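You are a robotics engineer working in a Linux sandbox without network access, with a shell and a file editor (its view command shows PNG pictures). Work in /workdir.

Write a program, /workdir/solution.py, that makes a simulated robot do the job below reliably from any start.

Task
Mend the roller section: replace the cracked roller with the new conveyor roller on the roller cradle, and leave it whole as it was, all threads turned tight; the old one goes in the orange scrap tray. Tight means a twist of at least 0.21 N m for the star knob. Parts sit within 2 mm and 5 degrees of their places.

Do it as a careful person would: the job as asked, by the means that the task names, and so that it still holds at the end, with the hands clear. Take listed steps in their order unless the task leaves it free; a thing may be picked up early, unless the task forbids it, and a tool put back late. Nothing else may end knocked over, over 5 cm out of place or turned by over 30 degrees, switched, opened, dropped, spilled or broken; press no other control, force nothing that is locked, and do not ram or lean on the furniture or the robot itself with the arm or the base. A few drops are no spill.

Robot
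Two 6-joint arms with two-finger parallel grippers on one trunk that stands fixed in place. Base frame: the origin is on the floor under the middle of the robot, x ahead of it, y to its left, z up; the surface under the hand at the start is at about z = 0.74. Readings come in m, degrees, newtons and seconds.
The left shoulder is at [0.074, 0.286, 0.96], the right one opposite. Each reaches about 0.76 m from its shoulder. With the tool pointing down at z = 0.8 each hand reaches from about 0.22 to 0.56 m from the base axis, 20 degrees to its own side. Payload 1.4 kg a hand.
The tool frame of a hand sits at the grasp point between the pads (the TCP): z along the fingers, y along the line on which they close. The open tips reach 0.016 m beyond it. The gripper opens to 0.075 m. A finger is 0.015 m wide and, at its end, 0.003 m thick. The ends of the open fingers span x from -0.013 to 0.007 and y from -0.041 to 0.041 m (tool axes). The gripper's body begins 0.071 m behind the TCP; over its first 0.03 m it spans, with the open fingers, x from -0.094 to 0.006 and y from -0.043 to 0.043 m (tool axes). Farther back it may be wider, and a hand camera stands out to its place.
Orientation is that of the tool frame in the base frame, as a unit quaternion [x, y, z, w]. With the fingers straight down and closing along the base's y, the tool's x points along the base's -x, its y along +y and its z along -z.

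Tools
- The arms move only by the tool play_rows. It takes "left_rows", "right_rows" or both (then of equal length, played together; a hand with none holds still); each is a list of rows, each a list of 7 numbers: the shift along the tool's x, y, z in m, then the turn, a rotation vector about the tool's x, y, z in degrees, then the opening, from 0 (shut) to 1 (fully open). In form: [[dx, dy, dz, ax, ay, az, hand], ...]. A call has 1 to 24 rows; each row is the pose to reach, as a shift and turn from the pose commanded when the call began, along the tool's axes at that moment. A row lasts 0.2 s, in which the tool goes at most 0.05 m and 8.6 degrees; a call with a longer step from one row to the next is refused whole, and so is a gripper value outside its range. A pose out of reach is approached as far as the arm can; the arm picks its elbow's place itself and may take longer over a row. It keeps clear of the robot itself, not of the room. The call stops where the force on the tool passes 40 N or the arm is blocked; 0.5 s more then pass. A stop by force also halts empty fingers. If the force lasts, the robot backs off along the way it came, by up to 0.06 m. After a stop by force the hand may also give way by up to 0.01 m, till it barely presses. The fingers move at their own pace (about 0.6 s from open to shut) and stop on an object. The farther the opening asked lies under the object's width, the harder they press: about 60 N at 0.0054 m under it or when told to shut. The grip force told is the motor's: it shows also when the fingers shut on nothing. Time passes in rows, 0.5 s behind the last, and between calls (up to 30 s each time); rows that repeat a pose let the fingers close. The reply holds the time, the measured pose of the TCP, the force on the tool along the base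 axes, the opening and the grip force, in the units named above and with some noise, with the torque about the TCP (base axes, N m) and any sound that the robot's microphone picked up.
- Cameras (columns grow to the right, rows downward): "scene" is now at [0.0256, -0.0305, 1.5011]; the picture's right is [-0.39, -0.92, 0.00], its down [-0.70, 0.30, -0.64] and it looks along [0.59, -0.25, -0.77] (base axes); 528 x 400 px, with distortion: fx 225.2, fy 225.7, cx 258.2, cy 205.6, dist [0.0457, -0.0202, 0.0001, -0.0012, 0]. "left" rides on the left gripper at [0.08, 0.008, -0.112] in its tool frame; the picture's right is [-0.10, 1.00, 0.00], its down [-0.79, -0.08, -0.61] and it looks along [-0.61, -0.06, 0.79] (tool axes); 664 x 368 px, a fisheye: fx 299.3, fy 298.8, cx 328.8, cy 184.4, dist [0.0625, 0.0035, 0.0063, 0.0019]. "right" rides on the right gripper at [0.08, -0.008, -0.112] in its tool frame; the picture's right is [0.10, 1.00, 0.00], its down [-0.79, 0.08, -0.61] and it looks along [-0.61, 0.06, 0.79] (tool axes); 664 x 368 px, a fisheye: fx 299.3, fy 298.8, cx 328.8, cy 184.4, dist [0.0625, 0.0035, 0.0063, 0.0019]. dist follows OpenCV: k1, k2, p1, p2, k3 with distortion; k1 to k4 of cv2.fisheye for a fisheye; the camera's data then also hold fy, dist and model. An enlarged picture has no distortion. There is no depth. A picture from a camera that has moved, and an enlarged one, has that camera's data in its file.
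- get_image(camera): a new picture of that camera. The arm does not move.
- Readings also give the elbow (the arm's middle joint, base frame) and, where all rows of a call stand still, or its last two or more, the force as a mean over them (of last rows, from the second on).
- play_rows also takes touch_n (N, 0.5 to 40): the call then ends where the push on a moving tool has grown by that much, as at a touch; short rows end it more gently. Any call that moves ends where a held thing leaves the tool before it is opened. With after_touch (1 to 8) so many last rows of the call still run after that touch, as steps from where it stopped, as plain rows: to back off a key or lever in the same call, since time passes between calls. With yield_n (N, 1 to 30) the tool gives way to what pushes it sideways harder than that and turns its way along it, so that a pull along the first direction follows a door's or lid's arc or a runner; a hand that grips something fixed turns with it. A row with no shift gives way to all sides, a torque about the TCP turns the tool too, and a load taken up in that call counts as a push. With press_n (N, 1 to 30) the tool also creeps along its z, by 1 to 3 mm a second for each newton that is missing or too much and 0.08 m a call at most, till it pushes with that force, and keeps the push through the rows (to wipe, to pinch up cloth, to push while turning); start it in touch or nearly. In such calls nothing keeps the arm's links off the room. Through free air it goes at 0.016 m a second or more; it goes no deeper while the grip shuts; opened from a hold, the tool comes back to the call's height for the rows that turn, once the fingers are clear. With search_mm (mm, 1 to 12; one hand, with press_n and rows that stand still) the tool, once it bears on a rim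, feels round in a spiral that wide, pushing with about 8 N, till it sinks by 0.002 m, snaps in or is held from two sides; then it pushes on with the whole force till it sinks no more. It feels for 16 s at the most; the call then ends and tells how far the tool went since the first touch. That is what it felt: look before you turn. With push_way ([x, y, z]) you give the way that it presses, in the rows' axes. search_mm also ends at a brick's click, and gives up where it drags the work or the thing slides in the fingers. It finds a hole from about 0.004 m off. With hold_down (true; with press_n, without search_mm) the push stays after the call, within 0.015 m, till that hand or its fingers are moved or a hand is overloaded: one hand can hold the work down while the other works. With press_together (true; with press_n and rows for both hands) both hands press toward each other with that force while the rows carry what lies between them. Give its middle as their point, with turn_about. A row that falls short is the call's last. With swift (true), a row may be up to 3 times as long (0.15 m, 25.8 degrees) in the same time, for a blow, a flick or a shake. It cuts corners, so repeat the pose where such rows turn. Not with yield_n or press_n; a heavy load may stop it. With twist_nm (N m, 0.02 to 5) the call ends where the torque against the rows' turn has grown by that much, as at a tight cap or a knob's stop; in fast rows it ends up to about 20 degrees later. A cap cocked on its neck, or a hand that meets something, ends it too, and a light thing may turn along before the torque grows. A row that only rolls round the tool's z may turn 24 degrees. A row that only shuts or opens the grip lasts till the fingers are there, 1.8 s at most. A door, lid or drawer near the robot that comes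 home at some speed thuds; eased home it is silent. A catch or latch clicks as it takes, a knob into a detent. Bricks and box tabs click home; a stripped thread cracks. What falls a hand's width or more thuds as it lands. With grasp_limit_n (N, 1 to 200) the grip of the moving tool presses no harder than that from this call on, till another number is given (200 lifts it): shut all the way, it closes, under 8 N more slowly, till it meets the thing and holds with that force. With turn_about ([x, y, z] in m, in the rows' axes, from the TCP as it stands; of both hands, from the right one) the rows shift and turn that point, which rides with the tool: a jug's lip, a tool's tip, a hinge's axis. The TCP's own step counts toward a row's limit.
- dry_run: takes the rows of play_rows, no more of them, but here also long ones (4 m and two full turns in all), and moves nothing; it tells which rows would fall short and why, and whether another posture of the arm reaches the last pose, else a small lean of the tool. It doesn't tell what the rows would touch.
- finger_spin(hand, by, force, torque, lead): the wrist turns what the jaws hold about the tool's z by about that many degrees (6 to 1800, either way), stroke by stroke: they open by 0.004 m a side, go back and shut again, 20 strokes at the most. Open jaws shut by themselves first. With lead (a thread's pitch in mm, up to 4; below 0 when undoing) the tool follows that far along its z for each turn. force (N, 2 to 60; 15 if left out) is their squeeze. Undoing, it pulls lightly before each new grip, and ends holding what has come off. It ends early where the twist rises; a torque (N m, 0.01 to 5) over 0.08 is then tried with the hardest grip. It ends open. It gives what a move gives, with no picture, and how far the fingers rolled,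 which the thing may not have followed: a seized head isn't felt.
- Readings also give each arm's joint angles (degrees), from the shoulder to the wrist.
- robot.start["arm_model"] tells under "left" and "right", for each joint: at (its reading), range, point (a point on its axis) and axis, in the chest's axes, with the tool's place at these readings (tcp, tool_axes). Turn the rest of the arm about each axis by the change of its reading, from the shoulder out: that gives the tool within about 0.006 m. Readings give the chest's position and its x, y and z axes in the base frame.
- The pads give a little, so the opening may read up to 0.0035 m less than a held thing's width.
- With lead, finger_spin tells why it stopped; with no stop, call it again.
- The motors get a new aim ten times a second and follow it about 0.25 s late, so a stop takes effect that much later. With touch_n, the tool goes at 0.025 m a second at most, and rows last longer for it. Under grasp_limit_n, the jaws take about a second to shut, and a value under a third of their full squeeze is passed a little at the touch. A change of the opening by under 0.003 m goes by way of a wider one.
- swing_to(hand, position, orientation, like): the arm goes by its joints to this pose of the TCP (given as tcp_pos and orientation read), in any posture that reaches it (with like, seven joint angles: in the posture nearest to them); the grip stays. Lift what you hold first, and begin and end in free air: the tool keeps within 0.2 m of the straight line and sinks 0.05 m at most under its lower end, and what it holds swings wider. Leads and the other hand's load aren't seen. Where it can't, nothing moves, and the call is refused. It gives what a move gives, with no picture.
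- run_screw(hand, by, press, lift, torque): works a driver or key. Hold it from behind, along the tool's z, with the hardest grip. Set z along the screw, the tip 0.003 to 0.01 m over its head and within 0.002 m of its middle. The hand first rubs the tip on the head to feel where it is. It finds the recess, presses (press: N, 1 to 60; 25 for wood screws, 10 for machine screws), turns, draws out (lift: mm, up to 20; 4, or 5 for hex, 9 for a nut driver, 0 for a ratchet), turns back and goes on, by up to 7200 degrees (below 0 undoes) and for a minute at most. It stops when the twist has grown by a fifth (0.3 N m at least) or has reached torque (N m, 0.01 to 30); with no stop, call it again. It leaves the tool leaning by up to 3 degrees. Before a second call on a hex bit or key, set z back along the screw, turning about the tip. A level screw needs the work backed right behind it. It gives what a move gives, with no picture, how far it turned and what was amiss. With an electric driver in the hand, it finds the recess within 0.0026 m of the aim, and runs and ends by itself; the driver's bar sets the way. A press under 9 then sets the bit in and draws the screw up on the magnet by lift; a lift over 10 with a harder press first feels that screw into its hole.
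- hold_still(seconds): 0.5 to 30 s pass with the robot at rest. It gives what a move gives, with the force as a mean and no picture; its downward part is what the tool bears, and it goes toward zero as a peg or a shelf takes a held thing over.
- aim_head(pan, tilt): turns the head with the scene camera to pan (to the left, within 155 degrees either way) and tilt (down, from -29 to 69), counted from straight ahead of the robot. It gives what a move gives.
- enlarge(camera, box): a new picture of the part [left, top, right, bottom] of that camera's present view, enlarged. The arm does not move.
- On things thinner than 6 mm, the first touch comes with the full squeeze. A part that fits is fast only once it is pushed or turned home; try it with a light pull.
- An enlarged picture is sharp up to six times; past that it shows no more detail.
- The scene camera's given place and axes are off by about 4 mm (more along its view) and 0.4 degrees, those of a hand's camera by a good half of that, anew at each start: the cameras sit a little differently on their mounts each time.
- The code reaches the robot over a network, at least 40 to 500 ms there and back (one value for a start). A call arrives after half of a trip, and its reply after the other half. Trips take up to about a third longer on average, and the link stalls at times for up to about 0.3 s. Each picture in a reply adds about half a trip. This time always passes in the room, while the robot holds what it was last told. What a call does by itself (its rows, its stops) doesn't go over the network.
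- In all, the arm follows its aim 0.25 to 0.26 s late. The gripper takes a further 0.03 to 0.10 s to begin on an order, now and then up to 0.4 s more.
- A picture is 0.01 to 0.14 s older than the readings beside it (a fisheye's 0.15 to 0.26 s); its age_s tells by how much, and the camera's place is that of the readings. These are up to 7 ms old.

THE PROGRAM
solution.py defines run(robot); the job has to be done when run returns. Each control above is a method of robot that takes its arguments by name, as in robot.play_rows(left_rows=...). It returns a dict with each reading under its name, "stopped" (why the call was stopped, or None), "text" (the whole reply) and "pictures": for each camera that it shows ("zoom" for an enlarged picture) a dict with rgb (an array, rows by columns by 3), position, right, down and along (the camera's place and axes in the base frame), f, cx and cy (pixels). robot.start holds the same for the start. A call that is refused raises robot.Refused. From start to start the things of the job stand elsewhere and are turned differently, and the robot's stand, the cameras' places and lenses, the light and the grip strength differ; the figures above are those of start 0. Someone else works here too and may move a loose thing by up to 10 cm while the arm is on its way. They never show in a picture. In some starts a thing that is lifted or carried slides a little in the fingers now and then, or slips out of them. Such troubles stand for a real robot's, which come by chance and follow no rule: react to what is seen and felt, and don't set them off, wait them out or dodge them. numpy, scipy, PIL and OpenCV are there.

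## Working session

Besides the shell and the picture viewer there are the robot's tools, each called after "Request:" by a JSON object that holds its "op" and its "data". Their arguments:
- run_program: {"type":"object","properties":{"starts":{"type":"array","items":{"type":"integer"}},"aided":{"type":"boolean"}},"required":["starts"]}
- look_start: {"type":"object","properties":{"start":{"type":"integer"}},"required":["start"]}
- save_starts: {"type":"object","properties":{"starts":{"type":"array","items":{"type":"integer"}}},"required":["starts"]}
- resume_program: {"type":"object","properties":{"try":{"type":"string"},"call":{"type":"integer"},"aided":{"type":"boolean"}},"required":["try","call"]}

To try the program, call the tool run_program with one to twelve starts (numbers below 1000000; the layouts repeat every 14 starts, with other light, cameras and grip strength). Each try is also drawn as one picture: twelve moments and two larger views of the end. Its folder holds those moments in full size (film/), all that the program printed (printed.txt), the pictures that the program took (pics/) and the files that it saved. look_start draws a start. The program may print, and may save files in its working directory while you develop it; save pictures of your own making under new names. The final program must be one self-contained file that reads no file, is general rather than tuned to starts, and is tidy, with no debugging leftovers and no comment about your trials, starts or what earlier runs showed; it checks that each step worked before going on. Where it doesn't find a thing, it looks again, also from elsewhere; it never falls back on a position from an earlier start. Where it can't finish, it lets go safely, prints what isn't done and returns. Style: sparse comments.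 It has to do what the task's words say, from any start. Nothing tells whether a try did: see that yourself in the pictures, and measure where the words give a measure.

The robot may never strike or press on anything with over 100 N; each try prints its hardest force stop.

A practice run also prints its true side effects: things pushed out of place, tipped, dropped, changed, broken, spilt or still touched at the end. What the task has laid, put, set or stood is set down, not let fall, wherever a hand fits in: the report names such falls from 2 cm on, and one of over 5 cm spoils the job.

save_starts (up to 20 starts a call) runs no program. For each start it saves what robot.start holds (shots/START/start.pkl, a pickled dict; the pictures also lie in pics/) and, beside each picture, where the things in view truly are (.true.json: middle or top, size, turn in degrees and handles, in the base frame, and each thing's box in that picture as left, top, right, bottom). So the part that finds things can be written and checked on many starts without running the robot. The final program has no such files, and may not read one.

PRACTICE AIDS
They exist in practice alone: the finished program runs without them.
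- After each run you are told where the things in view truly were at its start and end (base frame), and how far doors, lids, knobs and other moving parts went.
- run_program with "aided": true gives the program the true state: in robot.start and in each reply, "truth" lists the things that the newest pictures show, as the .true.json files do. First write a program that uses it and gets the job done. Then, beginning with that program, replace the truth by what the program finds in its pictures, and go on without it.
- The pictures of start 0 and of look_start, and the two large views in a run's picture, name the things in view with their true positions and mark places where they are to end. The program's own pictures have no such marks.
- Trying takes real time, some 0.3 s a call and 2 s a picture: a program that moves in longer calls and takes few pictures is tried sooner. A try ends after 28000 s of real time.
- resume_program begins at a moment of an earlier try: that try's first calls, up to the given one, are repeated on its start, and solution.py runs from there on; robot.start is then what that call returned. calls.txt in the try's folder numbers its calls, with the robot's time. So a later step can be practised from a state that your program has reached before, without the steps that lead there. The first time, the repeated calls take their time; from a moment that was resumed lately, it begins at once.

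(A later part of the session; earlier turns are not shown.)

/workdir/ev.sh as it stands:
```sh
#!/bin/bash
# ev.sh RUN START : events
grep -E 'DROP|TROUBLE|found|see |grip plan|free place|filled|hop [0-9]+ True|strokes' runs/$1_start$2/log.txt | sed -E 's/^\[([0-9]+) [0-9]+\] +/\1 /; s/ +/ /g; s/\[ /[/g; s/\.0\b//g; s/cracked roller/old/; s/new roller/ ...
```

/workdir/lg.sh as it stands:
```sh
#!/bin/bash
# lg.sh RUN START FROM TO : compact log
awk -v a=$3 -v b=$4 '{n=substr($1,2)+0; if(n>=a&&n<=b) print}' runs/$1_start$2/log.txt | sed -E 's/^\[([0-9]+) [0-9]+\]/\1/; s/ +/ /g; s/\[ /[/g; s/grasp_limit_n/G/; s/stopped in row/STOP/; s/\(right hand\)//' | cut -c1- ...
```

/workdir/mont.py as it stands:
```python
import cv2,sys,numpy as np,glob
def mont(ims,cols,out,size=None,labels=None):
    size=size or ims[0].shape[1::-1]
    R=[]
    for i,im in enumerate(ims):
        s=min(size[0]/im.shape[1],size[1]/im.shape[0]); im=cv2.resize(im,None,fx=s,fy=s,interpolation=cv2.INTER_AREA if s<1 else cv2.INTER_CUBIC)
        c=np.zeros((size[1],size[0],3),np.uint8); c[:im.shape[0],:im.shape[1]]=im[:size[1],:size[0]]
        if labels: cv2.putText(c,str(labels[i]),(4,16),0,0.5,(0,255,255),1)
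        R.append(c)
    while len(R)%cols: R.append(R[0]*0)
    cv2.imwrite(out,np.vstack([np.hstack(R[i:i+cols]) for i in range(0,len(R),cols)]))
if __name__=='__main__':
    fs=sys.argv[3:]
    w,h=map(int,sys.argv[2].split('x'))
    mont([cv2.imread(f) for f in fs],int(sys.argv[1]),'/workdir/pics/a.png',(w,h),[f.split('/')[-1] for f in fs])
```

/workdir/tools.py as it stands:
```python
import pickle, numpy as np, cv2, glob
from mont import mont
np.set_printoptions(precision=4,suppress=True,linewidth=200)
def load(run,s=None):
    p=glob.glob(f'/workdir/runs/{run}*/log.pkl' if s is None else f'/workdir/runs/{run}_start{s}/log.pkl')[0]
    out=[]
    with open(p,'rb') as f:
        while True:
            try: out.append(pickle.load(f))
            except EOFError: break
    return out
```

View /workdir/pics/b.png

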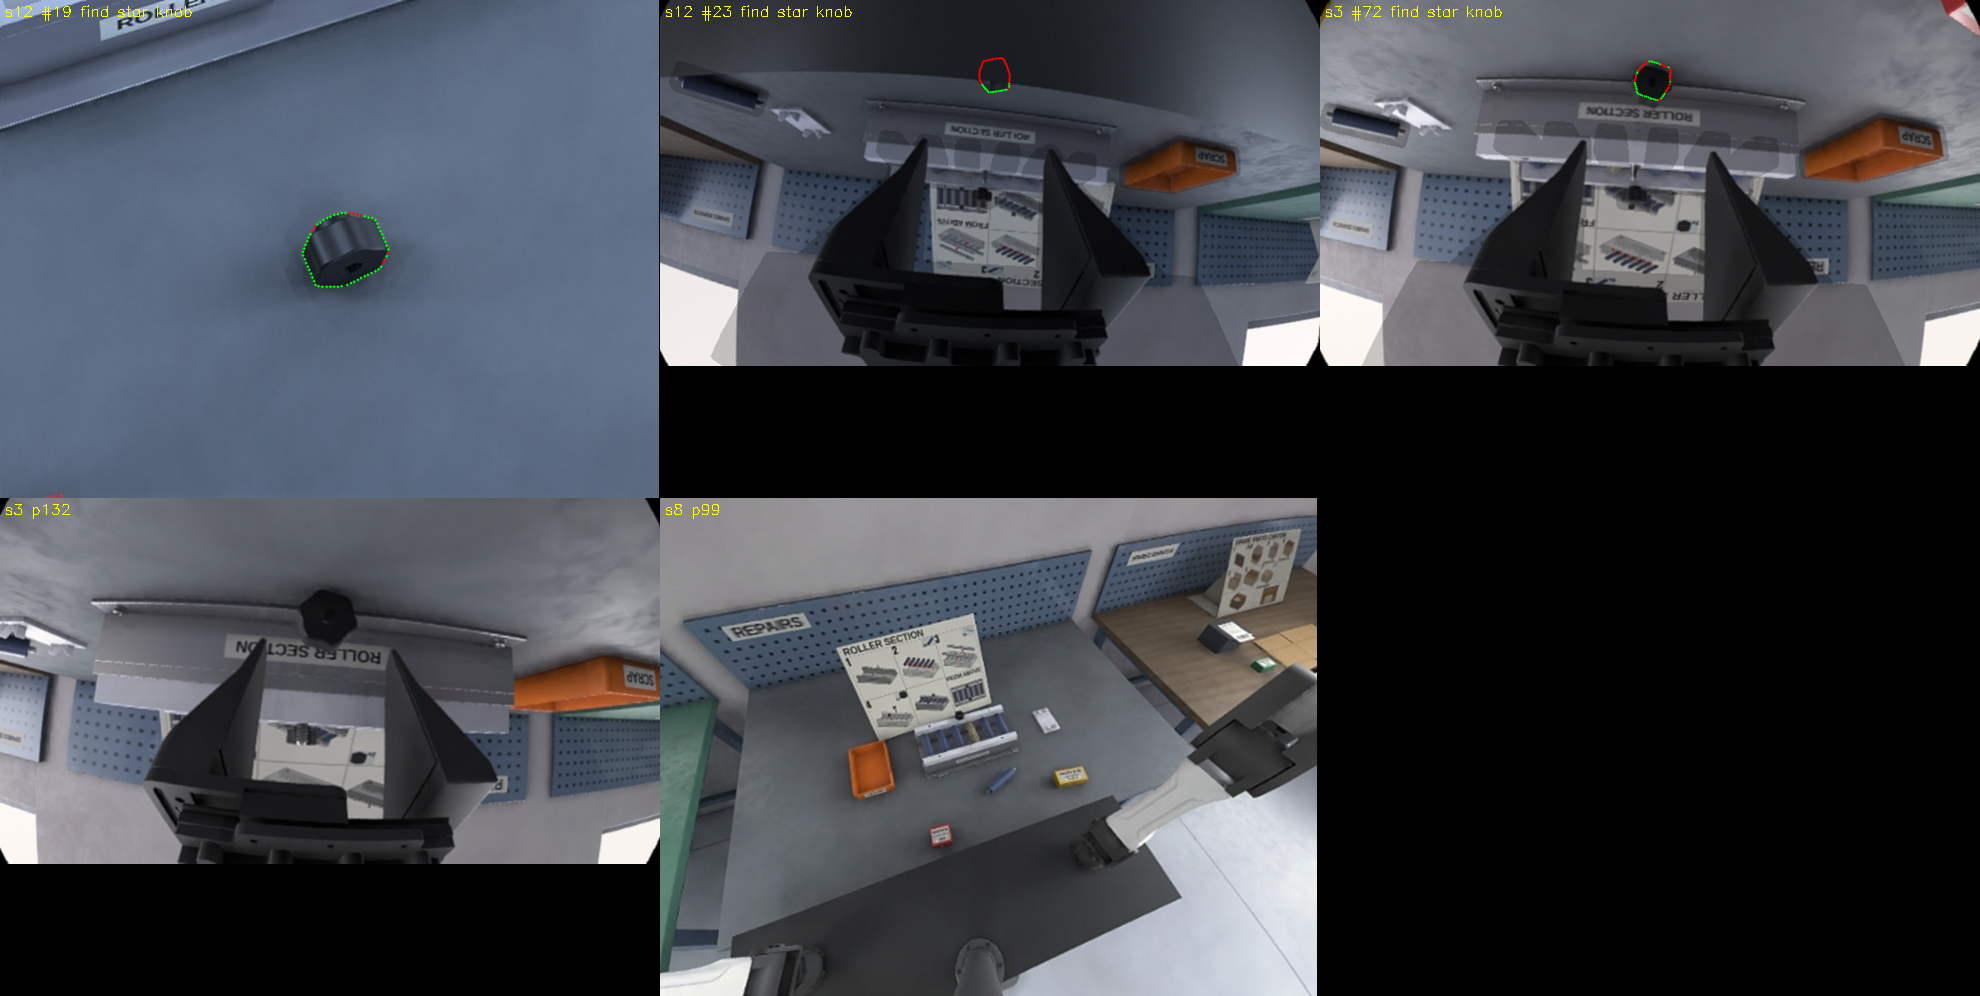

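```bash
cd /workdir; grep -l "slipped" runs/0{0,1}*/log.txt runs/02[0-2]*/log.txt 2>/dev/null | while read f; do echo "$f: $(grep slipped $f | cut -c1-60 | tr '\n' '|')"; done; for s in 4 6 9 11; do echo "== $s"; ./ev.sh 026 $s 90 999 100 | grep -v "grip plan" | grep -E -A2 "TROUBLE|DROP" | grep -v "^--" | head -22; done
```

```text
runs/021_start41/log.txt: [255 365] TROUBLE the guide rail slipped out of the fingers|
runs/022_start32/log.txt: [184 340] TROUBLE the cracked roller slipped out of the fing|[211 394] TROUBLE the cracked roller slipped out of the fing|
runs/022_start35/log.txt: [118 201] TROUBLE the guide rail slipped out of the fingers|
runs/022_start42/log.txt: [201 333] TROUBLE the new roller slipped out of the fingers|
== 4
90 DROP knob [-82 -1.3 54.4] y-150.5 p0 r-0
92 TROUBLE the knob slipped out of the fingers
102 found knob [-168.2 -2.7 -33.8] y-173.4 p1.4 r-0.3 up -1.00 True 1.37
106 see knob [-165.4 -4.9 -36.9] y-173.5 p0.6 r-0.8 up -1.00
136 DROP rail [-60.4 -0.1 38.1] y90 p0.1 r0.4
138 TROUBLE the rail slipped out of the fingers
147 found rail [-59.3 -0.2 8.7] y89.3 p-0.6 r0 up 1.00 True 1.26
150 found knob [-174.9 -36.6 -15.1] y-114.1 p-80.5 r-9 up 0.05 True 1.02
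185 DROP old [-44.9 -26 34.1] y-0.2 p-12.6 r-0.2
187 TROUBLE the old slipped out of the fingers
202 found old [11.5 -17.5 -38.2] y25.1 p-18.8 r0 up 0.95 True 0.78
203 found rail [-227.8 8.5 -39.5] y75.1 p-0.2 r0 up 1.00 False 1.47
282 TROUBLE the new slipped out of the fingers
292 found rail [-228 8.6 -38.8] y75.2 p0.1 r0 up 1.00 False 1.48
294 found knob [-169.7 -40.2 -27.4] y-122.5 p-77.9 r-12 up 0.03 True 1.13
298 TROUBLE the right arm has no way to its goal
307 found rail [-228 8.6 -39.2] y75.2 p-0 r0 up 1.00 False 1.48
310 found knob [-164.6 -43.6 -39] y-126 p-78.7 r-11.2 up 0.01 True 0.99
408 TROUBLE the right arm has no way to its goal
417 found knob [-174.9 -36.7 -15.5] y-115.7 p-79.5 r-10 up 0.05 True 1.08
419 TROUBLE the right arm has no way to its goal
428 found knob [-170 -40 -26.9] y-122.6 p-77.8 r-12.1 up 0.03 True 1.20
== 6
93 DROP knob [-82.1 0.1 52.3] y-149.9 p0.1 r-0
95 TROUBLE the knob slipped out of the fingers
105 found knob [-147.8 -4 -36.6] y130.9 p-0.2 r-0.5 up -1.00 True 1.37
109 see knob [-141.5 1.4 -46.2] y149.6 p-0.6 r-1.7 up -1.00
141 DROP rail [-81.2 0.4 53.8] y90.2 p0.1 r0.1
143 TROUBLE the rail slipped out of the fingers
153 found rail [-80.1 -0.8 -36.9] y89.8 p-0.4 r0 up 1.00 False 1.44
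155 found knob [-129.4 -30 -40.9] y84.7 p80.9 r9 up -0.02 True 1.34
168 TROUBLE the right arm stopped in row 2 (right hand): the force on the tool passed its limit at 4
191 found rail [-82.6 -0.9 -35.1] y90.2 p0.3 r0 up 1.00 False 1.22
193 found knob [-131.5 -30.8 -40.2] y84.7 p79.7 r10.2 up -0.02 True 1.32
207 TROUBLE the right arm stopped in row 2 (right hand): the force on the tool passed its limit at 4
240 TROUBLE the rail is not in sight
259 found rail [-82.7 -0.8 -34.7] y90.3 p0.4 r0 up 1.00 False 1.22
261 found knob [-131.3 -30.5 -40.4] y85.9 p79.6 r10.3 up -0.01 True 1.32
274 TROUBLE the right arm stopped in row 2 (right hand): the force on the tool passed its limit at 4
297 found rail [-82.6 -1 -34.9] y90.2 p0.3 r0 up 1.00 False 1.22
299 found knob [-136.1 -28.2 -30.2] y92.6 p77.9 r12 up 0.01 True 1.27
313 TROUBLE the right arm stopped in row 2 (right hand): the force on the tool passed its limit at 4
== 9
92 DROP knob [-107.6 0.6 53.2] y-150 p0.1 r-0.1
94 TROUBLE the knob slipped out of the fingers
104 found knob [-110.9 0.9 -32.2] y-174.4 p0 r0 up 1.00 False 1.37
108 see knob [-106.3 -0.5 -37.1] y-173.9 p0 r0 up 1.00
138 DROP rail [-60.9 -0.5 30.5] y90 p0.1 r-0
140 TROUBLE the rail slipped out of the fingers
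149 found rail [-59.5 0 9.6] y90 p-0.2 r0 up 1.00 True 1.25
150 found knob [-199.2 -24.5 -32.7] y9.2 p0 r0 up 1.00 False 1.48
195 DROP old [-92.8 -27.1 33.7] y0.1 p-12.9 r0
197 TROUBLE the old slipped out of the fingers
208 found old [-186.7 4.3 -38.1] y72.6 p20.9 r0 up 0.93 True 1.28
209 found rail [-119.2 50.8 -40.4] y89.8 p-0 r0 up 1.00 False 1.50
345 TROUBLE the rail slipped out of the fingers
354 found rail [-140.7 53.2 -42] y89.6 p-0.1 r0 up 1.00 False 1.26
355 found knob [-234.6 -18.3 -32.3] y11.4 p0 r0 up 1.00 False 1.48
368 TROUBLE the right hand missed the rail
377 found rail [-140.7 53.3 -42] y89.5 p-0.1 r0 up 1.00 False 1.27
378 found knob [-234.6 -18.3 -32.3] y11.3 p0 r0 up 1.00 False 1.49
389 TROUBLE the right hand missed the rail
398 found rail [-140.9 53.3 -41.7] y89.4 p-0.4 r0 up 1.00 False 1.28
399 found knob [-234.6 -18.3 -32.3] y11.3 p0 r0 up 1.00 False 1.48
411 TROUBLE the right hand missed the rail
== 11
94 DROP knob [-105.8 0.4 53.1] y-149.9 p0.3 r0.1
96 TROUBLE the knob slipped out of the fingers
106 found knob [-104.7 0.1 -40.4] y-132.5 p0 r0 up 1.00 False 1.42
110 see knob [-104.2 -1.6 -35] y-131.1 p0 r0 up 1.00
117 TROUBLE the right arm stopped in row 2 (right hand): the force on the tool passed its limit at 4
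126 found knob [-106.9 0.8 -36.1] y-132 p0 r0 up 1.00 False 1.35
130 see knob [-104.7 -2.5 -33.1] y-132.7 p0 r0 up 1.00
170 DROP rail [-79.7 1.3 52] y89.9 p0 r-0.5
172 TROUBLE the rail slipped out of the fingers
182 found rail [-111.2 0.1 -41.3] y89.9 p0.1 r0 up 1.00 False 1.27
183 found knob [-192.8 -24.3 -34.7] y43.3 p0 r0 up 1.00 False 1.36
202 TROUBLE the right hand missed the rail
212 found rail [-111 0.2 -41.8] y89.8 p-0 r0 up 1.00 False 1.27
213 found knob [-189.8 -25.9 -41.8] y43.2 p0 r0 up 1.00 False 1.48
217 TROUBLE the rail is not where it was
226 found rail [-112.3 0.3 -39.4] y90.2 p0.8 r0 up 1.00 False 1.28
227 found knob [-190.1 -25.6 -41.2] y43.5 p0 r0 up 1.00 False 1.48
245 TROUBLE the right hand missed the rail
255 found rail [-111 0.2 -41.9] y89.8 p-0 r0 up 1.00 False 1.27
256 found knob [-190.3 -25.6 -40.7] y43.3 p0 r0 up 1.00 False 1.42
276 TROUBLE the right hand missed the rail
286 found rail [-111 0.1 -41.9] y89.8 p-0 r0 up 1.00 False 1.27
```

```bash
cd /workdir; ./lg.sh 021 41 252 255 125; echo; ./lg.sh 022 32 182 184 125;  ./lg.sh 022 32 209 211 125; echo; ./lg.sh 022 42 199 201 125; echo; ./lg.sh 026 4 280 282 125;  ./lg.sh 026 4 290 298 125 | grep -v fit#; echo; ./lg.sh 026 9 340 345 125 | grep -v fit#; ./lg.sh 026 9 356 368 125 | grep -v fit#
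```

```text
252 r [-147.0 -19.4 -30.1] y89.9 p0.6 r-0.0 lag [-0.0 0.6 -0.5 0.2 -0.0 0.3] F [0.8 0.2 0.7] Mz -0.01 w 17.2/32 G=30 
253 r [-149.6 -22.2 -10.7] y89.7 p0.2 r0.7 lag [-2.6 -2.1 -5.9 -0.2 0.7 0.1] F [0.9 0.3 -2.9] Mz -0.05 w 17.2/32 
254 fit#65 inspect guide rail 1.00/36
254 slid [0.0 -0.1 0.3 -0.0 0.9 0.0]
254 travel right [-60.1 0.5 70.8] y90.0 p0.5 r-0.0 merit mm -9.30
255 r [-72.7 -2.0 69.8] y90.3 p0.4 r0.2 lag [-12.8 -1.9 -1.0 -0.2 0.2 0.2] F [0.3 0.0 0.6] Mz -0.02 w 0.3/11 STOP 8 : the hel
255 TROUBLE the guide rail slipped out of the fingers

182 l [-180.5 270.2 -28.9] y-119.8 p25.5 r-0.0 lag [-0.9 -0.2 0.0 -0.3 0.2 -0.1] F [-0.6 0.1 0.4] Mz -0.03 w 39.3/0 
183 l [-180.8 270.5 -29.3] y-119.7 p25.1 r-0.2 lag [-1.0 0.1 -0.4 0.2 0.1 -0.0] F [1.1 0.1 -0.3] Mz 0.00 w 24.2/26 G=30 
184 l [-180.4 270.1 -5.0] y-119.6 p25.3 r-0.4 lag [-0.7 -0.3 -1.1 0.2 0.4 -0.1] F [0.9 0.4 0.1] Mz 0.01 w 0.0/43 STOP 4 (left
184 TROUBLE the cracked roller slipped out of the fingers
209 l [-184.3 271.9 -6.9] y-119.3 p24.9 r-0.4 lag [-2.6 0.6 -3.9 0.2 0.4 0.1] F [1.2 -1.1 -1.4] Mz 0.00 w 24.0/27 
210 fit#55 inspect cracked roller 0.49/24
210 travel left [-73.2 309.4 34.6] y0.1 p15.0 r0.0 merit mm -0.00
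211 l [-169.7 289.9 33.9] y-0.2 p15.5 r-0.4 lag [-98.5 -21.9 -3.0 -1.4 -0.0 -0.4] F [0.4 -0.3 -0.3] Mz 0.06 w 0.4/28 STOP 21 
211 TROUBLE the cracked roller slipped out of the fingers

199 r [-217.9 -118.6 -28.6] y84.8 p25.3 r-0.1 lag [0.2 -0.7 -0.0 -0.1 -0.1 0.0] F [0.3 0.1 0.5] Mz 0.03 w 38.8/0 
200 r [-218.2 -118.0 -29.1] y84.7 p25.2 r-0.0 lag [-0.1 0.0 -0.5 -0.2 0.0 -0.1] F [0.6 -0.8 1.5] Mz -0.01 w 24.3/28 G=30 
201 r [-218.4 -117.6 -4.8] y84.6 p25.4 r0.1 lag [-0.3 0.5 -1.2 0.1 0.1 -0.1] F [0.5 0.6 0.0] Mz 0.05 w 0.0/26 STOP 4 : the he
201 TROUBLE the new roller slipped out of the fingers

280 r [121.6 -173.3 -19.4] y-88.5 p-0.6 r13.8 lag [-2.7 1.1 -12.9 0.4 1.3 0.0] F [-1.8 1.1 -0.8] Mz 0.01 w 23.8/27 
281 fit#128 inspect new roller 0.83/59
281 slid [-0.9 -0.1 -1.1 -0.0 -1.8 0.1]
281 free place new roller 1.21 [-150.0 -180.0 -37.5] -30
281 travel right [-139.6 -185.9 3.2] y-30.0 p-0.8 r-0.0 merit mm -66.31
282 r [48.9 -180.9 26.1] y-66.6 p1.7 r6.3 lag [189.3 5.5 25.6 4.3 -6.5 -36.4] F [1.6 -1.3 0.3] Mz 0.03 w 0.2/43 STOP 8 : the 
282 TROUBLE the new roller slipped out of the fingers
291 found new roller [127.7 -159.5 -44.3] y-93.5 p5.4 r0.0 up 1.00 False 1.10
292 found guide rail [-228.0 8.6 -38.8] y75.2 p0.1 r0.0 up 1.00 False 1.48
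294 found star knob [-169.7 -40.2 -27.4] y-122.5 p-77.9 r-12.0 up 0.03 True 1.13
294 grip plan right new roller 8.52 [180.0 25.0 -15.0 -22.0 0.0] gap 2.77 slack 20.60
295 r [-385.3 -397.5 189.5] y-74.7 p0.4 r0.5 lag [-0.0 -0.6 -1.4 -0.2 -0.4 0.0] F [0.9 0.6 0.9] Mz 0.00 w 55.0/0 
295 grip plan right new roller 8.52 [180.0 25.0 -15.0 -22.0 0.0] gap 2.77 slack 20.60
296 r [-195.0 -175.9 170.1] y-19.8 p-0.0 r0.3 lag [1.4 0.2 -1.3 0.3 -0.1 -0.0] F [0.9 -0.8 0.1] Mz 0.01 w 55.0/0 
296 travel right [95.6 -215.8 68.6] y93.2 p18.7 r-14.9 merit mm -0.00
297 r [95.9 -215.4 71.7] y93.3 p18.6 r-15.4 lag [0.3 0.4 3.1 -0.1 -0.5 -0.1] F [1.6 -0.1 0.8] Mz -0.04 w 55.0/0 
298 news [-1.1 0.8 -0.2 -0.2 0.1 0.0] chi2 1
298 see new roller [125.7 -144.5 -46.1] y-89.7 p2.2 r0.0 up 1.00
298 grip plan right new roller 23.39 [180.0 45.0 -22.0 -22.0 0.0] gap 0.62 slack 5.18
298 travel right [108.3 -200.2 -0.3] y110.2 p38.9 r-22.0 merit mm -inf
298 TROUBLE the right arm has no way to its goal

340 r [-121.0 49.2 -25.2] y90.0 p-0.6 r-0.1 lag [-0.9 0.8 1.1 0.0 -0.1 0.2] F [-1.4 -1.1 -0.4] Mz -0.01 w 31.8/0 
341 r [-120.2 48.3 -25.2] y89.9 p-0.6 r-0.1 lag [-0.1 -0.2 1.1 -0.1 -0.1 0.0] F [-0.3 -0.2 0.8] Mz 0.00 w 31.8/0 
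342 r [-120.6 47.8 -26.7] y90.0 p-0.9 r0.3 lag [-0.5 -0.7 -0.7 -0.3 0.3 0.1] F [-0.2 0.3 0.3] Mz -0.02 w 17.4/32 G=30 
343 r [-120.9 47.3 -8.6] y90.0 p-1.1 r0.5 lag [-0.7 -1.2 -7.8 -0.5 0.5 0.1] F [0.3 -0.5 -2.1] Mz 0.02 w 17.4/32 
344 slid [-0.2 -0.3 2.0 -0.1 -0.6 0.1]
344 travel right [-60.1 -0.7 71.4] y90.0 p-0.5 r-0.0 merit mm -14.14
345 r [-84.2 21.2 119.1] y89.9 p-0.7 r0.2 lag [-25.7 22.8 47.1 -0.1 0.6 -0.2] F [0.3 -0.2 0.1] Mz -0.03 w 0.0/12 STOP 8 : the
345 TROUBLE the guide rail slipped out of the fingers
356 r [-396.7 -491.4 185.4] y-74.9 p-0.0 r0.0 lag [-0.3 1.3 0.4 0.0 -0.0 -0.0] F [0.6 0.0 0.1] Mz -0.01 w 47.9/0 
356 grip plan right guide rail 0.00 [0 0] gap 18.99 slack 45.08
357 r [-207.1 -271.4 165.2] y-19.9 p-0.1 r0.2 lag [0.1 1.1 0.4 0.3 0.1 -0.1] F [1.2 1.0 0.1] Mz -0.03 w 47.9/0 
357 travel right [-140.7 53.4 79.0] y89.6 p-0.1 r0.0 merit mm -0.00
358 r [-142.3 53.4 81.3] y89.4 p0.1 r-0.1 lag [-1.6 -0.0 2.4 0.2 -0.1 -0.2] F [-1.7 -1.7 -0.3] Mz 0.03 w 47.9/0 
359 news [-1.2 -0.2 -0.8 -0.1 -0.3 -0.1] chi2 1
359 see guide rail [-141.3 30.0 -17.4] y89.6 p-0.7 r0.0 up 1.00
359 grip plan right guide rail 0.00 [0 0] gap 18.63 slack 42.79
359 travel right [-141.3 30.8 43.6] y89.6 p-0.7 r0.0 merit mm -0.00
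360 r [-142.4 32.8 43.9] y89.6 p-0.6 r-0.2 lag [-1.5 1.7 0.3 0.1 -0.1 -0.0] F [0.1 1.2 0.4] Mz 0.01 w 47.9/0 
361 news [-2.3 1.7 -1.4 -0.2 -0.5 -0.1] chi2 7
361 see guide rail [-141.6 22.2 -17.8] y89.6 p-0.3 r0.0 up 1.00
362 r [-140.1 23.8 20.1] y89.7 p-0.2 r-0.2 lag [1.2 1.5 1.8 0.0 -0.2 0.0] F [-0.2 -1.2 0.5] Mz -0.03 w 31.8/0 
363 r [-140.5 23.2 19.1] y89.6 p-0.2 r-0.2 lag [1.1 0.8 0.9 0.1 -0.2 0.0] F [0.1 0.7 0.3] Mz 0.00 w 31.8/0 
364 r [-141.7 22.2 17.8] y89.7 p-0.4 r-0.2 lag [-0.1 -0.1 -0.5 -0.1 -0.2 0.0] F [-0.4 0.7 0.3] Mz 0.06 w 31.8/0 
365 r [-141.7 22.4 -5.1] y89.6 p-0.2 r-0.4 lag [-0.1 0.2 1.7 0.1 -0.4 -0.0] F [0.1 -0.2 0.8] Mz 0.01 w 31.8/0 
366 r [-142.4 21.8 -6.8] y89.7 p-0.6 r-0.1 lag [-0.8 -0.4 -0.1 -0.3 -0.0 -0.0] F [0.3 -0.3 0.9] Mz 0.01 w 31.8/0 
367 r [-142.0 22.1 -7.9] y89.8 p-0.2 r0.2 lag [-0.2 -0.0 -1.1 0.2 0.2 0.2] F [0.0 -0.4 0.3] Mz 0.05 w 0.7/0 G=30 
368 r [-142.3 21.6 -8.6] y89.8 p-0.2 r0.4 lag [-0.5 -0.5 -1.9 0.2 0.4 0.2] F [0.3 -0.2 0.3] Mz 0.03 w 32.6/0 
368 TROUBLE the right hand missed the guide rail
```

```bash
cd /workdir; python3 - <<'E'
from tools import *
for s,ns in((9,(354,359,361)),(11,(182,)),(6,(153,))):
  L=load('026',s)
  for k,kw,o in L:
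    if k not in('note','start') and 'truth' in o:
        n=list(o['pictures'].values())
        if n and n[0]['number'] in ns: print(s,n[0]['number'],[{k:v for k,v in t.items() if k in('centre','yaw','tilt','size','up','axes')} for t in o['truth'] if t['name']=='guide rail'][:1])
E
python3 show.py 026 s9 p354 p359 p361 s11 p182 s6 p153 s9 p209 c=3 w=660
```

```text
9 354 [{'centre': [0.373, -0.047, 0.749], 'size': [0.3, 0.018, 0.02], 'yaw': -90.0, 'tilt': 90}]
9 359 [{'centre': [0.373, -0.047, 0.749], 'size': [0.3, 0.018, 0.02], 'yaw': -90.0, 'tilt': 90}]
9 361 [{'centre': [0.373, -0.047, 0.749], 'size': [0.3, 0.018, 0.02], 'yaw': -90.0, 'tilt': 90}]
11 182 [{'centre': [0.403, -0.15, 0.749], 'size': [0.3, 0.018, 0.02], 'yaw': -90.0, 'tilt': 90}]
6 153 [{'centre': [0.434, -0.151, 0.754], 'size': [0.3, 0.018, 0.02], 'yaw': -90.0, 'tilt': 0}]
```

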